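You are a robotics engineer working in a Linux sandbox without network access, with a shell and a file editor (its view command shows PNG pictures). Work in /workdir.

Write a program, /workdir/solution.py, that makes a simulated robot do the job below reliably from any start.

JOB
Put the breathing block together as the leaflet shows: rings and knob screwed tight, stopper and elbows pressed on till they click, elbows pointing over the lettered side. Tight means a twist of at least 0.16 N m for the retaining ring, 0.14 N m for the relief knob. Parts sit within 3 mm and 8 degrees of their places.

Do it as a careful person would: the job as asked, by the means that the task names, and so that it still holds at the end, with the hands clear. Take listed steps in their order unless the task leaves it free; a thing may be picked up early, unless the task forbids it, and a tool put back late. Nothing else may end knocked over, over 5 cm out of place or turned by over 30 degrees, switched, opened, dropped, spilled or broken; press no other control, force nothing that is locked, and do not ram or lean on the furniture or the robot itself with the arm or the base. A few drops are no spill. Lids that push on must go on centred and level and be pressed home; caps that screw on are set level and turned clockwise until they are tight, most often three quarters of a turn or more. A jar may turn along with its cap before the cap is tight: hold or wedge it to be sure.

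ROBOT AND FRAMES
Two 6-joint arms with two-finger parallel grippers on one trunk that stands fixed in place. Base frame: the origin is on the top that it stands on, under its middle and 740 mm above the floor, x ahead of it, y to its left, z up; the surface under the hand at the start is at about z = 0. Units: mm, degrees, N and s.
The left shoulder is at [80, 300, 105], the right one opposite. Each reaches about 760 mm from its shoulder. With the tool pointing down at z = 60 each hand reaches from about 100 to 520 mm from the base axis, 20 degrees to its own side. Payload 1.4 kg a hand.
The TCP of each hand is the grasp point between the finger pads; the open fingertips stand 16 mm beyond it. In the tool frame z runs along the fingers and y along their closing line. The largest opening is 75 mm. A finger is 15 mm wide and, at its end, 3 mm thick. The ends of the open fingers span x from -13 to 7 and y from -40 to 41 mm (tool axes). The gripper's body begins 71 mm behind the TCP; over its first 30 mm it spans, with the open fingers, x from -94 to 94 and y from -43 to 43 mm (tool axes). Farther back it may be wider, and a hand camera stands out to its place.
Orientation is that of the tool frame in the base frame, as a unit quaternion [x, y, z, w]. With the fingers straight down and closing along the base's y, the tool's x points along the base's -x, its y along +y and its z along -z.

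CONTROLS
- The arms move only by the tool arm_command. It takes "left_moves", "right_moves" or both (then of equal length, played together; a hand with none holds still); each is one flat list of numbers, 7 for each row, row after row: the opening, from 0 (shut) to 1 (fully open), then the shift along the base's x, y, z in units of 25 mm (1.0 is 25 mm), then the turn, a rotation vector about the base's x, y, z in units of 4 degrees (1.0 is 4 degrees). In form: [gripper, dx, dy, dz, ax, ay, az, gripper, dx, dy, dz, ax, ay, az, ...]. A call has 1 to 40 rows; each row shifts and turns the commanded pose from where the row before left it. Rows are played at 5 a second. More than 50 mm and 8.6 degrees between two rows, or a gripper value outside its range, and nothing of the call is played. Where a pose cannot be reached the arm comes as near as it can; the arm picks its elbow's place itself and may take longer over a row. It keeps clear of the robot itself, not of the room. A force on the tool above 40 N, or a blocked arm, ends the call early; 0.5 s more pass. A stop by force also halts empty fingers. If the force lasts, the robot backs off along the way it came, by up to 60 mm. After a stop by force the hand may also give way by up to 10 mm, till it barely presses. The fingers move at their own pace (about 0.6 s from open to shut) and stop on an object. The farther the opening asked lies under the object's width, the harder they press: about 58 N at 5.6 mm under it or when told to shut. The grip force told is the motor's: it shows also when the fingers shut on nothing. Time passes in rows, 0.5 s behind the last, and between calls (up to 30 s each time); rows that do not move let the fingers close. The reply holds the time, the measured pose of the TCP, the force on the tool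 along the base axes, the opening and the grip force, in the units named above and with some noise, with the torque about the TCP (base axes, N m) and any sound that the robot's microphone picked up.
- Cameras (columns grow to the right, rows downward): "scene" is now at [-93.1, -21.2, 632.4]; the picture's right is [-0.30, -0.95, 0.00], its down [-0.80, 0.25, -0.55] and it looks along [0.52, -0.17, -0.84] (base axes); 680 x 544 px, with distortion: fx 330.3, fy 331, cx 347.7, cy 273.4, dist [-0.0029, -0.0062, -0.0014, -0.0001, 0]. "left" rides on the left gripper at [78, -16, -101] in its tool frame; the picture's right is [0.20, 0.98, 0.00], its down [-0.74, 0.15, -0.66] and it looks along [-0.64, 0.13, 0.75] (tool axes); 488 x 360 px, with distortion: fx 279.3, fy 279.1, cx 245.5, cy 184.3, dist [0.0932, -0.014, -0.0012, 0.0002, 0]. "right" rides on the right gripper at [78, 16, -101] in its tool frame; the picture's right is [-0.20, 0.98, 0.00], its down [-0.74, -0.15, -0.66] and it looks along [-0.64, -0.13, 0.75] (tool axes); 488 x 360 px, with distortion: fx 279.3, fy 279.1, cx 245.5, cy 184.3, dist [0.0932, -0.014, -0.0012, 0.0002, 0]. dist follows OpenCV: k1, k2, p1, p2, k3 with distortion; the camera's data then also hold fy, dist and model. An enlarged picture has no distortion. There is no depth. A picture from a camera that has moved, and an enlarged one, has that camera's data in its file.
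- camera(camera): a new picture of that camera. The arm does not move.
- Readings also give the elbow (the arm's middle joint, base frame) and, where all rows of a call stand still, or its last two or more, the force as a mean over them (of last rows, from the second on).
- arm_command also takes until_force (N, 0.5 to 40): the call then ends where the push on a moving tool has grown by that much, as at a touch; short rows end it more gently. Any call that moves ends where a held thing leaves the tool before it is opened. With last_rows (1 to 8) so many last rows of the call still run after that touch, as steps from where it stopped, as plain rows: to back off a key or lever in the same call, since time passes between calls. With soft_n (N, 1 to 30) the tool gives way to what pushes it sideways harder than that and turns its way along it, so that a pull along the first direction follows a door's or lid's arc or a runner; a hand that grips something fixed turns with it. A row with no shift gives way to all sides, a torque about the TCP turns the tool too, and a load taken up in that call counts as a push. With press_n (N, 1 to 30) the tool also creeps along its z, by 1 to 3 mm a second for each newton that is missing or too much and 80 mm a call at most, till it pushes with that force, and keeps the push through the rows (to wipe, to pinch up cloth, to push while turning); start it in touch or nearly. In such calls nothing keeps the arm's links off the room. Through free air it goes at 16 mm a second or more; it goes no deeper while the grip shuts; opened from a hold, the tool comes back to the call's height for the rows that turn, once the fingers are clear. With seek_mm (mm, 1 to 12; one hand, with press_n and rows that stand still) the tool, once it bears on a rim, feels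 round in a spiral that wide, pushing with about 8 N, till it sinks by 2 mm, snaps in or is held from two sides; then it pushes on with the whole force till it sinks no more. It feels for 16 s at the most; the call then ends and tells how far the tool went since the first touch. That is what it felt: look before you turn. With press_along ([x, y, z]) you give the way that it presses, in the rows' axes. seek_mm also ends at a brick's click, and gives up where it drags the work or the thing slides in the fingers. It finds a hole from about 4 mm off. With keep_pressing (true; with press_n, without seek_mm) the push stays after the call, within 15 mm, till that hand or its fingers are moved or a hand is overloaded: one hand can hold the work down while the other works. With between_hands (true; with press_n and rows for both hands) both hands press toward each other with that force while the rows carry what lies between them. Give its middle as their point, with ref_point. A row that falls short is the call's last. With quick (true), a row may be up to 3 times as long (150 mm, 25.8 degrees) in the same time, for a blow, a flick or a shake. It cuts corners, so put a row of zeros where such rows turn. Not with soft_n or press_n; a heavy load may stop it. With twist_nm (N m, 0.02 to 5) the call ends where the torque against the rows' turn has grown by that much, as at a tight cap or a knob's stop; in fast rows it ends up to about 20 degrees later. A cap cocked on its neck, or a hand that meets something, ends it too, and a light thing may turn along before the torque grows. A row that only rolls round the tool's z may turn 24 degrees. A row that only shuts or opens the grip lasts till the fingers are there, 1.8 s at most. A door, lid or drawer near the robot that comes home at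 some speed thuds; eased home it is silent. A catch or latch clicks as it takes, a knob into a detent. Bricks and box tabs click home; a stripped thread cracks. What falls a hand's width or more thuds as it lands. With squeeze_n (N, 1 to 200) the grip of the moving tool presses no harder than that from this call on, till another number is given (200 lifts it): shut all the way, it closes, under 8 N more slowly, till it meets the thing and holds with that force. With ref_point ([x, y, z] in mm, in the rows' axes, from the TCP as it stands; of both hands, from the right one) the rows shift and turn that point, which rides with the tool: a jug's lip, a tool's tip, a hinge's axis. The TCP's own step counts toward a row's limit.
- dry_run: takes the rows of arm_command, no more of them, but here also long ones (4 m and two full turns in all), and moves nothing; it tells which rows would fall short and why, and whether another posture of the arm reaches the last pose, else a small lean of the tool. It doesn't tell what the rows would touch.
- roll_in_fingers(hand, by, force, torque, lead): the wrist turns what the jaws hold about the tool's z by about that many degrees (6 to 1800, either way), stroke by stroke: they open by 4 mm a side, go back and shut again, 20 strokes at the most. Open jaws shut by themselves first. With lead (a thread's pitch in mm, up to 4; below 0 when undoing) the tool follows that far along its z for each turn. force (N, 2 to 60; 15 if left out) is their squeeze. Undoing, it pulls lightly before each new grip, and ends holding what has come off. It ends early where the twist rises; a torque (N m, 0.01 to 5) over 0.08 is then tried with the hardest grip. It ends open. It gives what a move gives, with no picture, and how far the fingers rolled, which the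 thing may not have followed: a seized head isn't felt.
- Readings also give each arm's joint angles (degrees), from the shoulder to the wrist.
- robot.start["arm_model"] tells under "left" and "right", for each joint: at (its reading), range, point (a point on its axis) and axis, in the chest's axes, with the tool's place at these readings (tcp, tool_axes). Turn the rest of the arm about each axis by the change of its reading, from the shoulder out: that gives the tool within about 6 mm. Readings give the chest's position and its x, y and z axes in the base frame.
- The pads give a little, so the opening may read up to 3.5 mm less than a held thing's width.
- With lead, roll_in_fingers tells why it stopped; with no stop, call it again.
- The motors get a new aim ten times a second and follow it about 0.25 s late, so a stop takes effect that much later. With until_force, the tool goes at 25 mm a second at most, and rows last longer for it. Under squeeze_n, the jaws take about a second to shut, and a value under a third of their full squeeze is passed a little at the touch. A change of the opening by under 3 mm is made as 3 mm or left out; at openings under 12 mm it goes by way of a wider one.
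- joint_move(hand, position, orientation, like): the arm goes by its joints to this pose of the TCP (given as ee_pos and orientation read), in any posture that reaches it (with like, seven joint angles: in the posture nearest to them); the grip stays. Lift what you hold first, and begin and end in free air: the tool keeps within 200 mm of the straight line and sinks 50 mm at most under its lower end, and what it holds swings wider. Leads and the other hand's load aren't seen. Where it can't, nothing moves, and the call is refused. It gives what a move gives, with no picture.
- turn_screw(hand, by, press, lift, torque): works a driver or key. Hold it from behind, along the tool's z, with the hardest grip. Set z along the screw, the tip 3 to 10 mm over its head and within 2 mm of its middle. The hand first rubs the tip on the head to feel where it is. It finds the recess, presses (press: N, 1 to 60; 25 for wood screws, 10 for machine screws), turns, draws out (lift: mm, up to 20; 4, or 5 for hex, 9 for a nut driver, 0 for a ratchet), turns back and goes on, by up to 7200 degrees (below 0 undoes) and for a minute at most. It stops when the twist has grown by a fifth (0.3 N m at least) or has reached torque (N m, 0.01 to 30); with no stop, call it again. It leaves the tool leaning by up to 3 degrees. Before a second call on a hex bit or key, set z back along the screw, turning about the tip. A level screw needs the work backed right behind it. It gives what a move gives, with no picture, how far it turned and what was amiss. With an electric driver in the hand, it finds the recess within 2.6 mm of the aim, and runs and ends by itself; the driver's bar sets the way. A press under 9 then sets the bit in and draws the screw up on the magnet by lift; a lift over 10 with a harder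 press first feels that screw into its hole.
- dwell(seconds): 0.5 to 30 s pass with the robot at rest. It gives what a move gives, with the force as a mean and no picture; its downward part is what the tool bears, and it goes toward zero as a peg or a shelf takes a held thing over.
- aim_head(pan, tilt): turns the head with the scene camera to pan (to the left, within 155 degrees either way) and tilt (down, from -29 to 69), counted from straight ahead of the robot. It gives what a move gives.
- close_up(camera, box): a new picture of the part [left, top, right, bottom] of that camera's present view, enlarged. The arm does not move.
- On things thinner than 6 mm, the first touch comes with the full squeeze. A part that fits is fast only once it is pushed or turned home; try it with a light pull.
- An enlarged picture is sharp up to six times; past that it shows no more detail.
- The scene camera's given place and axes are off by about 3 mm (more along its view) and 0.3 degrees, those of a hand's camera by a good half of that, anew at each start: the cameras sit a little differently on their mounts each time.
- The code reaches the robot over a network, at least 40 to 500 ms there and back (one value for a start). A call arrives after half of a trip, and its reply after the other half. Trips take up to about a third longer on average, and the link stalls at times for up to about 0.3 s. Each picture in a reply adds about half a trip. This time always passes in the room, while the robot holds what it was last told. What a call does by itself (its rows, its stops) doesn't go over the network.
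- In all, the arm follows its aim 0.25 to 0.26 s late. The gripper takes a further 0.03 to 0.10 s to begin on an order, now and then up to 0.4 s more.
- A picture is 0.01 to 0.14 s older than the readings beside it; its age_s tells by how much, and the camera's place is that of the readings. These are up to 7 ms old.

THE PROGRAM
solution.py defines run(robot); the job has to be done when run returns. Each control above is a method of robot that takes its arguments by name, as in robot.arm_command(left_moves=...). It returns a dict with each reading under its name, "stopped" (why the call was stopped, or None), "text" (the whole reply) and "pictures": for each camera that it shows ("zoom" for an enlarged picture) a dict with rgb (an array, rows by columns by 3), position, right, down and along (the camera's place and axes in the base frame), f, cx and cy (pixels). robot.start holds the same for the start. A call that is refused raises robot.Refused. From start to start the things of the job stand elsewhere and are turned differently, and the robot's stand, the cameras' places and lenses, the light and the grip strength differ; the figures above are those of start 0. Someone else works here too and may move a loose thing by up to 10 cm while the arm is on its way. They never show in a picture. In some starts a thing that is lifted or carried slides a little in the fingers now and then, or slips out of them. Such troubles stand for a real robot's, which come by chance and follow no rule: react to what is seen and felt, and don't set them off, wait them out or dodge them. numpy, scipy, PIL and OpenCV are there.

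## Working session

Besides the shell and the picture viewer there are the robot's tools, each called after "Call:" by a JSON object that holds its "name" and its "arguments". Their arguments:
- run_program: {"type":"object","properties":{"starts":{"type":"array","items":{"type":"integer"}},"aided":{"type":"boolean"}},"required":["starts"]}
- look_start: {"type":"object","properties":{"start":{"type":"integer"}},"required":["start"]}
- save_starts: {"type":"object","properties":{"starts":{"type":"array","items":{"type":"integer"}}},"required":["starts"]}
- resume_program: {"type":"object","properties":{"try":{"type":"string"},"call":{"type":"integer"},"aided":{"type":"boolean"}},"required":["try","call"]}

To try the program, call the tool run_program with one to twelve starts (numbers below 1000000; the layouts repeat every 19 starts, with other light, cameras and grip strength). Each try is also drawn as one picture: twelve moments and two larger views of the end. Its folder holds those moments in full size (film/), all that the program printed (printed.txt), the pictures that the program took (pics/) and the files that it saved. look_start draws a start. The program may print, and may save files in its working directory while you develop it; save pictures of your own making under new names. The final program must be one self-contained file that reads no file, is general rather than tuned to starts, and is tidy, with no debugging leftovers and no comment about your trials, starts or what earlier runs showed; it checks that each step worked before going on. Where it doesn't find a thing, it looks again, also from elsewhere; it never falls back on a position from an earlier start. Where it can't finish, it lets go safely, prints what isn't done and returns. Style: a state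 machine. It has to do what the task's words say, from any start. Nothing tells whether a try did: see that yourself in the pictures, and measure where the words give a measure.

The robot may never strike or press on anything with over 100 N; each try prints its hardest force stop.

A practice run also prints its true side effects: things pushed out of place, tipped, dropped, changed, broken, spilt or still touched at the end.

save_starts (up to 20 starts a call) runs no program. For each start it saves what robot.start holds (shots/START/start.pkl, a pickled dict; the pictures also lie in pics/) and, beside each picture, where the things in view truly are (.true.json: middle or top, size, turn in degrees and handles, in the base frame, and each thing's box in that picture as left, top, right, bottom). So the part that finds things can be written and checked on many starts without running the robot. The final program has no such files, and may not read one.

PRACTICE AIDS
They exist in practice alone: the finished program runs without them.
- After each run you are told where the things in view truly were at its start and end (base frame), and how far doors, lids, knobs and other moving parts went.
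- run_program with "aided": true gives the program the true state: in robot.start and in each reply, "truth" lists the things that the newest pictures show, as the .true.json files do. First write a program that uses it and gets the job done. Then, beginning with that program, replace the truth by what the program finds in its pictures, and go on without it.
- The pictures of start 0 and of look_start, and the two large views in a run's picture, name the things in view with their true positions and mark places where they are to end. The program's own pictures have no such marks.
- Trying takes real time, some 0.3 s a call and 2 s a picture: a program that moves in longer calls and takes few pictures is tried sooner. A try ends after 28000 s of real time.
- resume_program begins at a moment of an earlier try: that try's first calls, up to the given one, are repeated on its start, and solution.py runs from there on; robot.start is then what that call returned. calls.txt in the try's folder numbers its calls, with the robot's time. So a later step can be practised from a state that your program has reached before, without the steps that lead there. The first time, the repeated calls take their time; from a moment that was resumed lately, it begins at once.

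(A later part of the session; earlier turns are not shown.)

```bash
cd /workdir; sed -n 870,1250p dev/core.py
```

```text
    place: np.ndarray
    merit: float = 1.0      # how clearly it was seen, about 1 for a good sighting
    port: str = None        # set once it is mounted
    hidden: bool = False    # only a hand camera has seen it

    @property
    def middle(self):
        return apply(self.place, self.kind.middle)

    @property
    def points(self):
        return apply(self.place, self.kind.points)

    @property
    def lean(self):
        """By how much it has fallen over about its y axis, or zero if it stands."""
        lean = lean_toward(self.place, yaw_of(self.place))
        return lean if abs(lean) > 45 and abs(self.place[2, 1]) < 0.8 else 0.0

    @property
    def turn_doubt(self):
        """The likely error of its yaw, if the yaw shows."""
        return 0 if self.kind.round and abs(self.place[2, 2]) > 0.9 else 8

    def levelled(self):
        """The same part, if it is round turned about its axis till its y axis is level."""
        return Part(self.kind, self.place @ about(Z, self.kind.round * bearing(-self.place[2])))

    def flipped(self):
        return Part(self.kind, self.place @ pose(2 * self.kind.middle, X * 180))

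    def tipped(self, degrees):
        """The same part, tipped about its middle toward each of six bearings."""
        turns = apply(about(Z, np.arange(0, 360, 60)), X * degrees)
        return [Part(self.kind, changed(self.place, np.r_[0, 0, 0, turn], self.kind.middle)) for turn in turns]

    def likenesses(self):
        """Its pose, and for a fallen part the pose that looks the same but rights it the other way round."""
        if self.lean and self.kind.either_way_up:
            return self.place, self.flipped().place
        if self.kind.round and abs(self.lean) > 160:
            return self.place, self.place @ about(Z, 180)
        return (self.place,)

    def posts(self):
        """Upright cylinders that enclose the part, each as x, y, top and radius."""
        profile, slope = self.kind.body.profile, np.sin(np.radians(lean_of(self.place)))
        levels, posts = self.kind.height * np.array([0, 0.25, 0.65, 1]), []
        for low, high in zip(levels, levels[1:]):
            radius, ends = profile[profile[:, 1] > low, 0].max(), apply(self.place, np.outer((low, high), Z))
            posts.append((*ends[:, :2].mean(0), ends[:, 2].max() + radius * slope, radius + slope))
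        if not self.kind.round:
            posts += [(*apply(self.place @ SPOUT.place, Z * way) + Z * SPOUT.radius, 13) for way in (20, 30)]
        return posts


def box_distance(frame, points, half):
    """Level distance of points from a rectangle, negative inside it."""
    beyond = abs(apply(inv(frame), points)[..., :2]) - half
    return norm(np.maximum(beyond, 0), axis=-1) + np.minimum(beyond.max(-1), 0)


def table_grid(step):
    return np.mgrid[80:760:step, -780:781:step, 0:1].reshape(3, -1).T.astype(float)


class Bench:
    """Where things are, as last seen."""

    def __init__(self, feet):
        self.feet = feet
        self.block = self.leaflet = None
        self.trays, self.parts = [], []

    def ground(self, point):
        if box_distance(self.block, point, BLOCK_HALF) < 0:
            return BLOCK_TOP
        return TRAY_FLOOR * any(box_distance(tray, point, TRAY_HALF) < 0 for tray in self.trays)

    def seat_of(self, kind, port):
        return self.block @ PORTS[port].place @ along(Z, kind.rest)

    def is_home(self, part, port):
        off = inv(self.seat_of(part.kind, port)) @ part.place
        return norm(off[:3, 3]) < 2.8 and lean_of(off) < 7 and (part.kind.round or abs(yaw_of(off)) < 6)

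    def set_block(self, block):
        self.block = block
        for part in self.parts:
            if part.port:
                part.place = self.seat_of(part.kind, part.port)

    def port_under(self, part):
        return next((port for port in part.kind.ports
                     if norm((self.seat_of(part.kind, port) - part.place)[:2, 3]) < 5), None)

    def block_shape(self):
        """The ports with all that is mounted on them."""
        return Shape(BLOCK, *(Placed(part.kind.shape, PORTS[part.port].place @ along(Z, part.kind.rest))
                              for part in self.parts if part.port))

    def loose(self, kind):
        return [part for part in self.parts if part.kind is kind and not part.port]

    def stack(self, port):
        return sorted((part for part in self.parts if part.port == port), key=lambda part: KINDS.index(part.kind))

    def open_steps(self):
        """What is still to be mounted, and where, in the leaflet's order."""
        done = [(part.kind, part.port) for part in self.parts]
        return [(kind, port) for kind in KINDS for port in kind.ports if (kind, port) not in done]

    def lacking(self, merit=0):
        """The kinds of which too few have been seen so clearly."""
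        return [kind for kind in KINDS
                if sum(part.kind is kind and part.merit > merit for part in self.parts) < len(kind.ports)]

    def covers(self, without=None):
        return [Placed(part.kind.shape, part.place) for part in self.parts if part is not without]

    def has_room_for(self, part):
        """Whether a loose part could lie there: not in the robot, nor far out of reach, nor behind the leaflet."""
        if self.leaflet is not None:
            x, y, _ = apply(inv(self.leaflet), part.middle)
            if y > 0 and abs(x) < LEAFLET_HALF + 0.3 * y:
                return False
        return 70 < min(norm(part.middle[:2] - foot[:2, 3]) for foot in (pose(), *self.feet)) < 760

    def is_over_port(self, part):
        half = min(part.kind.radius, part.kind.height / 2) if 0 < abs(part.lean) < 160 else part.kind.radius
        return any(norm(part.middle[:2] - (self.block @ port.place)[:2, 3]) < port.radius + 0.7 * half
                   for port in PORTS.values())

    def rim_distance(self, points):
        """Level distance of points from the nearest rim of a tray."""
        return np.min([abs(box_distance(tray, points, TRAY_HALF) + 2) - 2 for tray in self.trays], axis=0, initial=np.inf)

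    def distance(self, points, without=()):
        """Distance of points from the nearest thing that rises from the table or from the floor of a tray."""
        shape, points = points.shape[:-1], points.reshape(-1, 3)
        x, y, z = np.float32(points.T.copy())
        gap = np.maximum(box_distance(self.block, points, BLOCK_HALF), z - BLOCK_TOP)
        gap = np.minimum(gap, np.maximum(self.rim_distance(points), z - TRAY_TOP))
        if self.leaflet is not None:
            across, back, _ = apply(inv(self.leaflet), points).T
            before = (z * LEAFLET_TOP[1] - back * LEAFLET_TOP[2]) / norm(LEAFLET_TOP)
            gap = np.minimum(gap, np.max([abs(across) - LEAFLET_HALF, z - LEAFLET_TOP[2], before], axis=0) - 4)
        posts = [*TRUNK, *((*foot[:2, 3], *size) for foot, size in product(self.feet, FOOT))]
        posts += [(*apply(self.block @ port.place, Z * port.top), port.radius)
                  for name, port in PORTS.items() if name not in without]
        posts += [post for part in self.parts if part not in without for post in part.posts()]
        for post_x, post_y, top, radius in np.float32(posts):
            gap = np.minimum(gap, np.maximum(np.sqrt((x - post_x) ** 2 + (y - post_y) ** 2) - radius, z - top))
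        return gap.reshape(shape)


# ---------------------------------------------------------------------------------- finding things

def sight(view, guess, doubt, close=False):
    """Fit a guessed part in a picture. Close to the hand it is shaded and partly hidden, so less is asked there."""
    kind = guess.kind
    step, peaks = (1, 3) if close else (1.5, 1)
    doubt = (*doubt, guess.turn_doubt)[:6]
    fit = view.locate(kind.shape, guess.place, doubt, kind.middle, step, peaks)
    if not kind.round and doubt[5] > 5 and fit.score > 0.2:     # its body fits whichever way the spout points
        turned = fit.place @ about(Z, np.arange(0, 360, 10))
        tallies = np.array([view.tally(kind.shape, place, 1.5 * step) for place in turned])
        if tallies.max() > 1.1 * tallies[0]:
            fit = view.locate(kind.shape, turned[tallies.argmax()], (*doubt[:5], 5), kind.middle, step, 1)
    score = fit.score if close else view.support(kind.shape, fit.place, kind.tint, step)
    return Part(kind, fit.place, score / kind.clarity)


def clearest(sightings):
    return max(sightings, key=lambda part: part.merit)


class Survey:
    """Keeps the bench up to date from pictures."""
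    SURE, PRESUMED, LIKELY, DOUBTFUL = 0.78, 0.77, 0.69, 0.6    # merits of a sighting
    STIRRED = 8                                                 # least change of colour that tells of a moved thing

    def __init__(self, robot, bench):
        self.robot, self.bench = robot, bench
        self.scene, self.views = None, []
        self.now, self.before = None, {}    # snapshots: the latest, and for each kind one from when the work on it began
        self.hints = []                     # faint sightings
        self.mistakes = []                  # sightings that the hand did not bear out
        self.barred = []                    # parts that the fingers could not get round

    def update(self):
        """Look for everything where it was, then ever more widely for what is not there."""
        bench, self.hints = self.bench, []
        self.look()
        if not self.furniture_stands():
            self.find_furniture()
        self.keep_best([self.confirm(part) for part in bench.parts])
        for kind, _ in bench.open_steps()[:1]:
            self.before.setdefault(kind, self.now)
        for kind in bench.lacking(self.SURE):
            self.keep_best(bench.parts + self.perched(kind))
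        self.find_parts(self.views)
        for kind in bench.lacking(self.SURE):
            self.keep_best(bench.parts + self.strays(kind))
        if bench.lacking():
            seen = len(self.views)
            for spot in table_grid(130):
                if min(norm(spot - thing[:3, 3]) for thing in [bench.block, *bench.trays]) < 330:
                    self.view_of(spot)
            self.find_parts(self.views[seen:])

    def look(self):
        picture = self.robot.camera(camera="scene")["pictures"]["scene"]
        self.scene, self.now, self.views = View(picture), Snapshot(picture), []

    def view_of(self, point, border=40):
        """An enlarged picture of the scene camera that shows a point."""
        for view in self.views:
            if view.shows(view.pixels(point), border):
                return view
        reply = self.robot.close_up(camera="scene", box=self.scene.box_round(point, 185))
        self.views.append(View(reply["pictures"]["zoom"]))
        return self.views[-1]

    def furniture_stands(self):
        """Whether the block and the trays are about where they were."""
        bench = self.bench
        if bench.block is None:
            return False
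        block = self.fit_block(self.view_of(bench.block[:3, 3], 200), bench.block, 3)
        if block.score < 0.25:
            return False
        bench.set_block(block.place)
        return all(self.view_of(tray[:3, 3], 200).locate(TRAY_MAT, tray, (2, 2, 1, 0, 0, 1), Z * 10, 5).score > 0.2
                   for tray in bench.trays)

    def fit_block(self, view, guess, doubt):
        guess = pose(guess[:3, 3] * (1, 1, 0), Z * yaw_of(guess))
        shape = Shape(BLOCK_RIM, self.bench.block_shape())
        return view.locate(shape, guess, (doubt, doubt, 0, 0, 0, 2), Z * BLOCK_TOP, 4, 1)

    def find_furniture(self):
        """Turn the head till the block is about in the middle of its picture, and find the trays and the leaflet."""
        bench, pans = self.bench, [self.robot.start["head pan, tilt"][0], 0, -40, 40]
        for _ in range(7):
            pan = pans.pop(0) if pans else 0
            self.robot.aim_head(pan=float(pan), tilt=55)
            self.look()
            trays = self.find_trays()
            block = self.find_block(trays)
            if block.score > 0.3:
                facing = bearing(block.place[:3, 3] - self.scene.eye)
                if abs(facing - pan) > 8:
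                    pans.insert(0, facing)
                    continue
                bench.set_block(block.place)
                bench.trays, bench.leaflet = trays, self.find_leaflet()
                for thing in (bench.block, *trays):
                    self.view_of(thing[:3, 3], 200)
                bench.set_block(self.fit_block(self.views[0], bench.block, 2).place)
                return
        raise Setback("the block is not to be seen")

    def find_trays(self):
        view, spots, trays = self.scene, table_grid(12), []
        pixels = view.pixels(spots + Z * TRAY_FLOOR)
        green = view.sample(cv2.blur(np.float32(view.tinted(MINT)), (61, 61)), pixels) > 0.25
        for guess in view.search(TRAY_MAT, spots[green], np.arange(0, 180, 4), MINT) if green.any() else ():
            if all(norm(guess[:3, 3] - tray[:3, 3]) > 240 for tray in trays):
                fit = view.locate(TRAY_MAT, guess, (6, 6, 0, 0, 0, 2), Z * 10, 8)
                trays += [fit.place] if fit.score > 0.3 else []
            if len(trays) == 2:
                break
        return trays

    def find_block(self, trays):
        spots = table_grid(12)
        for tray in trays:
            spots = spots[box_distance(tray, spots, TRAY_HALF) > 50]
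        guesses = islice(self.scene.search(BLOCK_RIM, spots, np.arange(0, 180, 4)), 12)
        return max((self.fit_block(self.scene, guess @ about(Z, turn), 6) for guess, turn in product(guesses, (0, 180))),
                   key=lambda fit: fit.score)

    def find_leaflet(self):
        spots = table_grid(12)
        spots = spots[norm(spots - self.bench.block[:3, 3], axis=1) < 450]
        fit = max((self.scene.locate(LEAFLET, guess, (8, 8, 1, 0.5, 0.5, 2), LEAFLET_TOP / 2, 12, 1)
                   for guess in islice(self.scene.search(LEAFLET, spots, np.arange(-150, -29, 4)), 8)),
                  key=lambda fit: fit.score)
        return fit.place if fit.score > 0.22 else None

    def confirm(self, part):
        """Look for a part at its known place. One that cannot be seen well is presumed there till it is seen elsewhere."""
        bench, kind = self.bench, part.kind
        fast = part.port and (kind.joint != "loose" or bench.stack(part.port)[-1] is not part)
        if fast and kind.round:
            return Part(kind, part.place, np.inf, part.port)
        view = self.view_of(part.middle)
        if bench.ground(part.middle) == BLOCK_TOP:
            view = view.covered([Placed(BLOCK, bench.block), *bench.covers(part)])
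        else:
            view = view.covered([Placed(BLOCK, bench.block)])
            part.place = kind.grounded(part.place, bench.ground(part.middle))
        seen = sight(view, part, (0.5, 0.5, 0.3, 0.3, 0.3) if fast else (2, 2, 0.3, 0.3, 0.3))
        if fast and seen.merit > self.SURE and not bench.is_home(seen, part.port):
            return seen
        if part.port:
            return Part(kind, part.place, np.inf if fast or seen.merit > self.LIKELY else self.PRESUMED, part.port)
        return part if part.hidden and seen.merit < self.SURE else seen

    def perched(self, kind):
        """Sightings of a kind on the ports that await it."""
        bench, found = self.bench, []
        for port in kind.ports:
            if next((step[0] for step in bench.open_steps() if step[1] == port), None) is kind:
                seat = bench.seat_of(kind, port)
                view = self.view_of(seat[:3, 3]).covered([Placed(BLOCK, bench.block)])
                found += [sight(view, Part(kind, along(Z, rise) @ seat), (slack, slack, 3, 3 * slack, 3 * slack))
                          for rise, slack in ((0, 0.5), (7, 1.5), (kind.entry - kind.rest, 3))]
                cocked = Part(kind, along(Z, kind.entry - kind.rest - 3) @ seat).tipped(20)
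                found += [sight(view, guess, (3, 3, 3, 7, 7)) for guess in cocked]
        return found

    def stir(self, kind, points):
        """By how much the colour at points has changed since the work on a kind began, other than by mounting it."""
        changes = norm(self.now.colours(points) - self.before.get(kind, self.now).colours(points), axis=1)
        for part in self.bench.parts:
            if part.kind is kind and part.merit == np.inf:
                changes[self.now.in_line(points, part.middle, kind.size + 3)] = 0
        return changes

    def is_stirred(self, part):
        return np.median(self.stir(part.kind, part.points)) > self.STIRRED

    def is_puzzling(self, part):
        """Whether something does lie there that the hand has failed on twice since it last pinched at it."""
        failures = sum(other.kind is part.kind and norm(other.middle - part.middle) < 25
                       for other in self.mistakes + self.barred)
        return failures % 3 == 2 and (part.merit > self.SURE or self.is_stirred(part))

    def strays(self, kind):
        """Sightings of a kind where the scene has changed most."""
        spots, found = table_grid(7), []
        stirred = np.minimum(self.stir(kind, spots) // self.STIRRED, 3)
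        spots, weights = spots[stirred > 0], stirred[stirred > 0]
        near = norm(spots[::3, None] - spots, axis=2) < kind.size + 10
        while len(found) < 5 and (near @ weights).max(initial=0) > 4:
            patch = near[(near @ weights).argmax()]
            spot = np.average(spots[patch], 0, weights[patch])
            view = self.view_of(spot, 70).covered([Placed(BLOCK, self.bench.block)])
            found.append(self.reconsider(view, Part(kind, pose(spot - kind.middle))))
            weights[norm(spots - spot, axis=1) < kind.size + 20] = 0
        return found

    def find_parts(self, views, hidden=False):
        """Search pictures for the lacking kinds, in ever less likely stances. Each round skips what has been found."""
        for how in ("upright", "upright", "fallen", "askew"):
            kinds = self.bench.lacking(self.LIKELY if how == "askew" else self.SURE)
            found = [part for view, kind in product(views, kinds) for part in self.spot(view, kind, how)]
            for part in found:
                part.hidden = hidden
            self.keep_best(self.bench.parts + found)

    def spot(self, view, kind, how):
        """Sightings of a kind anywhere in a picture."""
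        bench, tried = self.bench, []
        view = view.covered([*view.covers, Placed(BLOCK, bench.block)])
        stances = [kind.grounded(stance, TRAY_FLOOR) for stance in kind.stances(how)]
        tries = min(len(stances), 4)
        for match in view.scan(kind.shape, stances, kind.middle, kind.tint, 2.5):
            guess = self.on_ground(view, Part(kind, match.place))
            if (not bench.has_room_for(guess) or bench.is_over_port(guess)
                    or any(part.merit > self.SURE and self.clash(guess, part) for part in bench.parts)
                    or sum(norm(guess.middle - part.middle) < 15 for part in tried) >= tries):
                continue
            tried.append(self.try_stance(view, guess, how, 2))
            if len(tried) == 4 * tries:
                break
        if how == "fallen" and tried:
            tried.append(self.reconsider(view, clearest(tried), ("upright", "fallen")))
        return tried
```

```bash
cd /workdir; sed -n 1250,1640p dev/core.py
```

```text
        return tried

    def try_stance(self, view, guess, how, doubt):
        """Fit a guessed part, and fit it again once it rests on what is under it."""
        seen = sight(view, guess, (doubt, doubt, 0.3, *((10, 10, 10) if how == "askew" else (0.5, 0.5))))
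        if seen.merit < 0.25:
            return seen
        return sight(view, self.on_ground(view, seen.levelled() if how == "askew" else seen), (2, 2, 0.3, 0.5, 0.5))

    def reconsider(self, view, hint, hows=("upright", "fallen", "askew")):
        """The sighting, in whatever stance, that explains most of what is seen where there was a hint of a part."""
        kind, seen = hint.kind, []
        for how in hows:
            for stance in kind.stances(how)[:1 if how == "upright" else None]:
                guess = self.on_ground(view, Part(kind, pose(hint.middle) @ stance @ pose(-kind.middle)))
                seen.append(self.try_stance(view, guess, how, 6))
        return max(seen, key=lambda part: part.merit ** 2.5 * len(view.outline(kind.shape, part.place, 2)[0]))

    def inspect(self, view, part, doubt):
        """Fit a part close to the hand. If it fits poorly, try it upside down too, and cocked if it is over a port."""
        seen = sight(view, part, doubt, close=True)
        if seen.merit > self.SURE:
            return seen
        guesses = [seen.flipped()] * (not part.kind.either_way_up) + seen.tipped(20) * self.bench.is_over_port(part)
        other = clearest([seen, *(sight(view, guess, (5, 5, 5, 7, 7), close=True) for guess in guesses)])
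        return other if other.merit > 1.3 * seen.merit else seen

    def leads(self, kinds):
        """Up to three places, well apart, where there were hints of these kinds."""
        places = []
        for hint in sorted(self.hints, key=self.credit, reverse=True):
            if hint.kind in kinds and all(norm(hint.middle - place) > 40 for place in places):
                places.append(hint.middle)
        return places[:3]

    def on_ground(self, view, part):
        """A part moved along the line of sight till it rests on the table, a tray, the block or what rises from it."""
        bench, ray = self.bench, (view.eye - part.middle) / (view.eye - part.middle)[2]
        for level in (BLOCK_TOP, TRAY_FLOOR, 0):
            shift = ray * (level - part.kind.lowest(part.place))
            if bench.ground(part.middle + shift) == level:
                break
        if level == BLOCK_TOP:
            shifts = shift + np.outer(np.arange(0, 56, 3), ray)
            gaps = bench.distance(part.points + shifts[:, None], [other for other in bench.parts if not other.port])
            shift = shifts[np.argmax(gaps.min(1) > -2)]
        return Part(part.kind, pose(shift) @ part.place)

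    @staticmethod
    def clash(one, other):
        """Whether two sightings would fill the same room."""
        apart = norm(one.middle[:2] - other.middle[:2])
        stacked = one.kind is not other.kind and (one.port in other.kind.ports or other.port in one.kind.ports)
        return apart < 0.8 * (one.kind.radius + other.kind.radius) and not stacked

    def credit(self, part):
        """The merit of a sighting in the light of what else is known. On a port, only a change of the scene vouches for it."""
        if part.port:
            return part.merit
        stirred = self.is_stirred(part)
        if not self.bench.has_room_for(part) or (self.bench.is_over_port(part) and not stirred):
            return 0
        unfinished = any(kind is part.kind for kind, _ in self.bench.open_steps())
        errors = sum(part.kind is wrong.kind and norm(change(part.place, wrong.place)) < 10 for wrong in self.mistakes)
        return part.merit + 0.3 * (stirred and unfinished) - 0.15 * errors

    def keep_best(self, sightings):
        """Keep the clearest sightings, as many of each kind as the kit has."""
        kept = []
        for part in sorted(sightings, key=self.credit, reverse=True):
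            if any(self.clash(part, other) for other in kept):
                continue
            if part.merit < self.SURE:
                self.hints.append(part)
            if self.credit(part) > self.DOUBTFUL and sum(other.kind is part.kind for other in kept) < len(part.kind.ports):
                kept.append(part)
        self.bench.parts = kept


# ---------------------------------------------------------------------------------- planning

YAWS, TILTS = np.arange(0, 360, 10), np.arange(-50, 61, 2.5)
HOVER = 22          # of the fingertips over a part before it is gripped, and of a part over its port
SLACK = 11          # by which the fingers open wider than a part


def gripper_points(opening):
    """Points on the outside of the gripper, in the tool frame."""
    points = [(x, opening / 2 + y, TIP[2] - 0.275 * x) for x in np.linspace(-7.1, 7.1, 5) for y in (0, 3)]
    for z, far, thickness in ((6, -12, 4), (-1, -17, 5), (-8, -23, 6), (-15, -30, 8), (-23, -38, 11),
                              (-31, -49, 14), (-40, -66, 18), (-48, -94, 23), (-60, -94, 26)):
        points += [(x, opening / 2 + y, z) for x in np.linspace(8, far, 2 - far // 30) for y in (0, thickness)]
    points += [(x, y, z) for x in (-94, -44, 12) for y in (14, 43) for z in (-69, -120, -180)]
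    points += [(x, y, z) for x, z in ((35, -104), (62, -101), (80, -86), (94, -101), (77, -117)) for y in (8, 28)]
    return np.r_[points, np.multiply(points, (1, -1, 1))]


def grip_place(part):
    """Where a part is gripped, in its own frame, and how wide it is there."""
    kind = part.kind
    if not part.lean:
        return Z * kind.hold, kind.width
    if not kind.round:
        return apply(SPOUT.place, Z * (SPOUT.top - kind.radius) / 2), SPOUT.top + kind.radius
    if abs(part.lean) > 115:
        return Z * (kind.belly + 2), 2 * kind.radius
    return Z * min(kind.hold + 3, kind.height - 6), 2 * kind.radius


def grip_width(part):
    return grip_place(part)[1]


def grip_turns(part):
    """The bearings of the hand, counted from a part's yaw, at which the fingers fit round it."""
    if part.kind.round and not 0 < abs(part.lean) < 160:
        return YAWS
    return np.array([0, 180] if part.lean else [-90, 75, 90, 105])


def stroke_lengths(costs):
    """For each of the yaws, through how many degrees the hand can turn clockwise from it."""
    free = np.array([np.roll(costs < np.inf, steps, 0) for steps in range(1, 22)])
    return 10 * free.cumprod(0).sum(0)


@dataclass
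class Plan:
    """An arm takes a part, to mount it on a port or else to put it down in a handier way."""
    cost: float
    arm: Arm = None
    part: Part = None
    place: np.ndarray = None
    turn: float = 0
    tilt: float = 0
    port: str = None
    stand: Part = None
    opening: float = None       # given if the part is only pinched as it lies


class Planner:
    """Weighs hand poses by how near they come to things and to the arm's limits."""
    RELAY = 5       # the cost of handling a part once more

    def __init__(self, bench, arms):
        self.bench, self.arms = bench, arms
        self.random = np.random.default_rng(0)
        self.variety = 0        # random cost, so that a grip that has failed is not chosen over and over
        self.daring = 0         # by how much the hand may seem to overlap things

    def grip_point(self, part):
        """Where the fingertips reach down to: below the axis of a fallen part, but not down to a tray's rim beside it."""
        place, width = grip_place(part)
        point = apply(part.place, place)
        pinches = point + apply(about(Z, yaw_of(part.place) + grip_turns(part)), Y * (width / 2 + 3))
        cramped = part.middle[2] > TRAY_TOP and self.bench.rim_distance(pinches).min() < 4
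        floor = max(part.kind.lowest(part.place), cramped * TRAY_TOP)
        point[2] = max(point[2] - 8 * (lean_of(part.place) > 45), floor + 2.5)
        return point

    def grip_depth(self, part):
        """How far the fingertips reach down past the top of a part."""
        return max(post[2] for post in part.posts()) - self.grip_point(part)[2]

    def grasp(self, part, turn, tilt):
        """The tool pose that grips a part, or a stack of them."""
        turn, tilt = np.broadcast_arrays(turn, tilt)
        corner = 7.3 * abs(np.sin(np.radians(tilt - 15)))       # by which the fingertip's lower corner leads
        tips = self.grip_point(part) + np.multiply.outer(corner, Z)
        return pose(tips) @ hand(yaw_of(part.place) + turn, tilt) @ pose(-TIP)

    def strain(self, arm, tools, opening, rise, without, back=0):
        """Cost of each tool pose, to be reached from so far above and back. It is infinite where that can't be done."""
        joints = arm.joints_for(tools)
        raised = arm.joints_for(along(Z, rise) @ tools @ along(Z, -back))
        room = np.minimum(arm.leeway(joints), arm.leeway(raised))
        costs, able = np.full(room.shape, np.inf), room > 1.5
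        if able.any():
            shell = gripper_points(opening)
            points, reach = apply(tools[able], shell), norm(shell[:, ::2] - TIP[::2], axis=1)
            floor = min(self.bench.ground(tools[able][0, :3, 3]), TRAY_FLOOR)
            gaps = np.minimum(self.bench.distance(points, without), points[..., 2] - floor + 99 * (reach < 30))
            gaps -= 0.025 * reach
            gaps = np.stack([gaps[:, reach < 30].min(1), gaps[:, reach >= 30].min(1)])
            costs[able] = (np.where(gaps > -self.daring, 8 * np.exp(-gaps / 4), np.inf).sum(0) + 4 * np.exp(-room[able] / 6)
                           + ((joints[able][:, 4:] / (50, 130)) ** 2).sum(1))
        return costs + self.variety * self.random.random(costs.shape)

    def grip_costs(self, arm, part, place=None):
        """Costs by turn and tilt of the hand at a part, or at another place of that part."""
        there = part if place is None else Part(part.kind, place)
        rise = self.grip_depth(there)
        tools = self.grasp(there, grip_turns(there)[:, None], TILTS)
        costs = self.strain(arm, tools, grip_width(there) + SLACK, rise + HOVER, [part], 0.4 * (rise + HOVER))
        able = costs < np.inf
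        if able.any():
            eyes = apply(tools[able], arm.mount[:3, 3]) + Z * rise
            sight_lines = np.linspace(there.middle, eyes, 20)[1:10]
            costs[able] += np.clip(5 - self.bench.distance(sight_lines, [part]).min(0), 0, 15) ** 2 / 15
        return costs

    def port_costs(self, arm, part, port, tools):
        """Costs of tool poses, listed by yaw, that hold a part at home on its port."""
        kind = part.kind
        costs = self.strain(arm, tools, kind.width + 9, kind.entry - kind.rest + 13, [part, port, *self.bench.stack(port)])
        if kind.joint == "screw":
            strokes = stroke_lengths(costs)
            costs = np.where(strokes >= 40, 0.3 * costs + 500 / (strokes + 1), np.inf)
        return costs

    def mount_costs(self, arm, part, port):
        """Costs by turn and tilt of mounting a part."""
        home = Part(part.kind, self.bench.seat_of(part.kind, port))
        costs = self.port_costs(arm, part, port, self.grasp(home, grip_turns(home)[:, None], TILTS))
        taken = any(other is not part and self.bench.port_under(other) == port for other in self.bench.loose(part.kind))
        costs += np.inf if taken else ((TILTS - 5) / 14) ** 2
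        return costs.min(0, keepdims=True) if part.kind.round else costs

    def plan(self, kind, ports):
        """The next thing to do so that all loose parts of a kind get onto these ports."""
        parts, direct = self.bench.loose(kind), {}
        picks = {(arm, part): self.grip_costs(arm, part) for arm, part in product(self.arms, parts)}
        mounts = {(arm, part, port): self.mount_costs(arm, part, port)
                  for arm, part, port in product(self.arms, parts, ports)}
        for (arm, part, port), mount in mounts.items():
            costs = picks[arm, part] + (np.inf if lean_of(part.place) > 12 else mount)
            turn, tilt = np.unravel_index(costs.argmin(), costs.shape)
            direct[arm, part, port] = Plan(costs.min(), arm, part, part.place, grip_turns(part)[turn], TILTS[tilt], port)

        def with_the_rest(plan):
            rest = [other.cost for other in direct.values() if other.part is not plan.part and other.port != plan.port]
            return min(plan.cost, 1000) + 0.9 * min([25, *rest])

        best = min(direct.values(), key=with_the_rest)
        for part, giver, taker in product(parts, self.arms, self.arms) if best.cost > 2 * self.RELAY else ():
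            mount = np.min([mounts[taker, part, port] for port in ports], 0)
            if part.lean:       # once it stands, it can still be passed on
                mount = np.minimum(mount, 3 * self.RELAY)
            for place in part.likenesses() if mount.min() < best.cost else ():
                best = min(best, self.relay(part, place, giver, taker, mount), key=lambda plan: plan.cost)
        return best

    def relay(self, part, place, giver, taker, mount):
        """The best way to put a part down so that it can be gripped better."""
        best, kind, found = Plan(np.inf), part.kind, Part(part.kind, place)
        pick, turns = self.grip_costs(giver, part, place), grip_turns(found)
        leans = lean_toward(place, yaw_of(place) + turns)[:, None]
        backward = (np.cos(np.radians(turns)) < 0).astype(int)[:, None]
        for stand in self.stands(part, giver, taker) if pick.min() < np.inf else ():
            put = self.grip_costs(giver, part, stand.place)
            tilts = TILTS + leans - stand.lean * (1 - 2 * backward)
            askew = abs(wrapped(tilts[..., None] - TILTS))
            if stand.lean:
                righting = TILTS + np.array([[stand.lean], [-stand.lean]])
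                onward = put + self.askew_cost(kind, abs(righting - np.clip(righting, -45, 55)))
                costs = put[backward] + self.askew_cost(kind, askew, True) + onward.min() + mount.min() + 6 * self.RELAY
            else:
                onward = (put if taker is giver else self.grip_costs(taker, part, stand.place)) + mount
                put = put.min(0) if kind.round or found.lean else put[:, None]
                costs = put + self.askew_cost(kind, askew) + onward.min()
            costs = costs + pick[..., None] + (TILTS / 40) ** 2 + self.RELAY
            turn, tilt, _ = np.unravel_index(costs.argmin(), costs.shape)
            if costs.min() < best.cost:
                best = Plan(costs.min(), giver, part, place, turns[turn], TILTS[tilt], stand=stand)
        return best

    def straddle(self, part, turn, tilt):
        """The tool pose, or a row of them, with the whole of a part midway between the fingers, and its width there."""
        across = apply(inv(self.grasp(part, turn, 0)), part.points)[:, 1]
        return self.grasp(part, turn, tilt) @ along(Y, (across.min() + across.max()) / 2), np.ptp(across)

    def pinch(self, part):
        """The best way to take hold of a part across any of its narrow sides."""
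        best = Plan(np.inf)
        for arm, turn, slack in product(self.arms, YAWS, (SLACK, 2 * SLACK)):
            tools, width = self.straddle(part, turn, TILTS)
            skew = width - min(self.straddle(part, turn + step, 0)[1] for step in (-15, 0, 15))
            costs = sum(self.strain(arm, tools, opening, self.grip_depth(part) + HOVER, [part])
                        for opening in (width + slack, 0)) + (TILTS / 25) ** 2 + 2 * skew + 100 / slack
            if width + slack < FULL_OPENING and costs.min() < best.cost:
                best = Plan(costs.min(), arm, part, part.place, turn, TILTS[costs.argmin()], opening=width + slack)
        return best

    @staticmethod
    def askew_cost(kind, degrees, lying=False):
        """The cost of letting a part go so far from upright, or from lying on its side."""
        if lying:
            return degrees / 5 + 40 * (degrees / (90 - kind.tipping)) ** 4
        return 12 * degrees / kind.tipping + 45 * (degrees / kind.tipping) ** 2

    def stands(self, part, giver, taker):
        """How a part may be put down: upright, or, if it has fallen, also on its side."""
        kind = part.kind
        for spot in self.free_spots(part, giver, taker):
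            for yaw in YAWS[:1] if kind.round else YAWS[::3]:
                yield Part(kind, pose(spot, Z * yaw))
        lying = [stance for stance in kind.stances("fallen")[::2] if 0 < abs(Part(kind, stance).lean) < 130]
        for spot, stance in product(self.free_spots(part, giver, giver), lying) if part.lean else ():
            yield Part(kind, kind.grounded(pose(spot) @ stance @ pose(-kind.middle), spot[2]))

    def free_spots(self, part, giver, taker):
        """Roomy places on the trays, or on the table between the things and the arms, near to both arms."""
        bench = self.bench
        hull = cv2.convexHull(np.float32([thing[:2, 3] for thing in (bench.block, *bench.trays, *bench.feet)]))
        spots = np.array([spot + Z * bench.ground(spot) for spot in table_grid(20) if spot[0] > 130])
        spots = spots[[z == TRAY_FLOOR or (z == 0 and cv2.pointPolygonTest(hull, (x, y), False) > 0) for x, y, z in spots]]
        room = bench.distance(spots, [part]) - part.kind.radius
        costs = np.where(room > 15, 20 * np.exp(-room / 25) + (spots[:, 2] == 0), np.inf)
        for arm in (giver, taker):
            costs += ((norm(spots - arm.foot[:3, 3], axis=1) - 310) / 120) ** 4
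        for _ in range(4):
            spot = spots[costs.argmin()]
            if costs.min() < np.inf:
                yield spot
            costs[norm(spots - spot, axis=1) < 70] = np.inf

    def outlooks(self, arm, point, count):
        """Joint angles, as unlike as may be, from which the hand's camera sees a point from well clear of things."""
        yaw, tilt, distance = self.random.uniform((-100, -15, 180), (100, 30, 460), (2000, 3)).T
        tools = hand(bearing(point - arm.foot[:3, 3]) + yaw, tilt)
        tools[:, :3, 3] = point - (tools @ arm.mount @ along(Z, distance))[:, :3, 3]
        joints = arm.joints_for(tools)
        able = np.flatnonzero((arm.leeway(joints) > 3) & (tools[:, 2, 3] > 125))
        able = able[self.bench.distance(apply(tools[able], gripper_points(FULL_OPENING))).min(1, initial=99) > 45]
        joints = joints[able[np.argsort(distance[able])[:45]]]
        chosen = list(joints[:1])
        while 0 < len(chosen) < count:
            chosen.append(joints[norm((joints[:, None] - chosen) / (8, 10, 15, 10, 12, 50), axis=2).min(1).argmax()])
        return sorted(chosen, key=lambda angles: angles[5])

    def low_way(self, arm, joints, part, held):
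        """Stations that carry a part to joint angles, no higher over things than need be."""
        ends = arm.tool_at(np.array([arm.wanted, joints]))
        shell = np.vstack([gripper_points(arm.width), apply(held, part.kind.points)])
        for level in ends[:, 2, 3].max() + np.arange(5, 100, 15):
            lifted = [arm.limited(angles) for angles in arm.joints_for(along(Z, level - ends[:, 2, 3]) @ ends)]
            points = apply(arm.tool_at(np.linspace(*lifted, 40)), shell)
            if min(self.bench.distance(points, [part]).min(), points[..., 2].min() - 8) > 15:
                return [arm.wanted, *lifted, joints]
        return arm.high_way(joints)


# ---------------------------------------------------------------------------------- the job

State = Enum("State", "SURVEY CALIBRATE SEARCH CHOOSE APPROACH GRASP PINCH UNSCREW LIFT SET_DOWN CARRY ALIGN "
                      "INSERT SCREW PRESS RELEASE CHECK RECOVER FINISH DONE")


class Job:
    """The state machine. Each state is a method that returns the next state, or raises a Setback."""
    SEEN = 0.5                      # least merit of a part in a close look
    TOUCH, SHOVE = 5.5, 33          # upward force that tells a touch, and the most that a press fit is given
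    SNUG, TIGHT, FIRM = 0.14, 0.28, 0.5     # twists as read, which have the joints' friction in them
    PITCH, THREAD = 2.4, 7.2        # of the screw caps, and how far over their rest they meet the thread
    NUDGES = ((0, 0), (0, 0), (1.3, 0), (-1.3, 0), (0, 1.3), (0, -1.3))
    SETBACKS_A_STEP = 20            # a failed attempt counts twice, a change of grip once

    def __init__(self, robot):
        self.arms = [Arm(robot, side) for side in ("left", "right")]
        self.bench = Bench([arm.foot for arm in self.arms])
        self.surveyor, self.planner = Survey(robot, self.bench), Planner(self.bench, self.arms)
        self.plan = self.arm = self.part = None
        self.held = None        # pose of the gripped part in the tool frame
        self.hover = None       # height at which the lowered tool is clear of things again
        self.block = None       # the block as the working hand sees it
        self.spin = 0           # yaw of the gripped part on its port
        self.threaded = False   # whether the gripped cap may be on its thread
        self.misses = self.fumbles = self.setbacks = 0
        self.sought, self.fewest_open = [], np.inf

    def run(self):
        state = State.SURVEY
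        while state is not State.DONE:
            try:
                state = getattr(self, state.name.lower())()
            except TROUBLES as trouble:
                print(f"{state.name}: {trouble}")
                self.setbacks += 1
                state = State.RECOVER if self.setbacks < 1.5 * self.SETBACKS_A_STEP else State.FINISH

    # ------------------------------------------------------------------ looking round and choosing

    def survey(self):
        for arm in self.arms:
            arm.park()
        self.surveyor.update()
        return State.CHOOSE if all(arm.calibrated for arm in self.arms) else State.CALIBRATE

    def calibrate(self):
        """Learn where an arm truly is, from how its camera sees the block in several postures."""
        arm, block = next(arm for arm in self.arms if not arm.calibrated), self.bench.block
```

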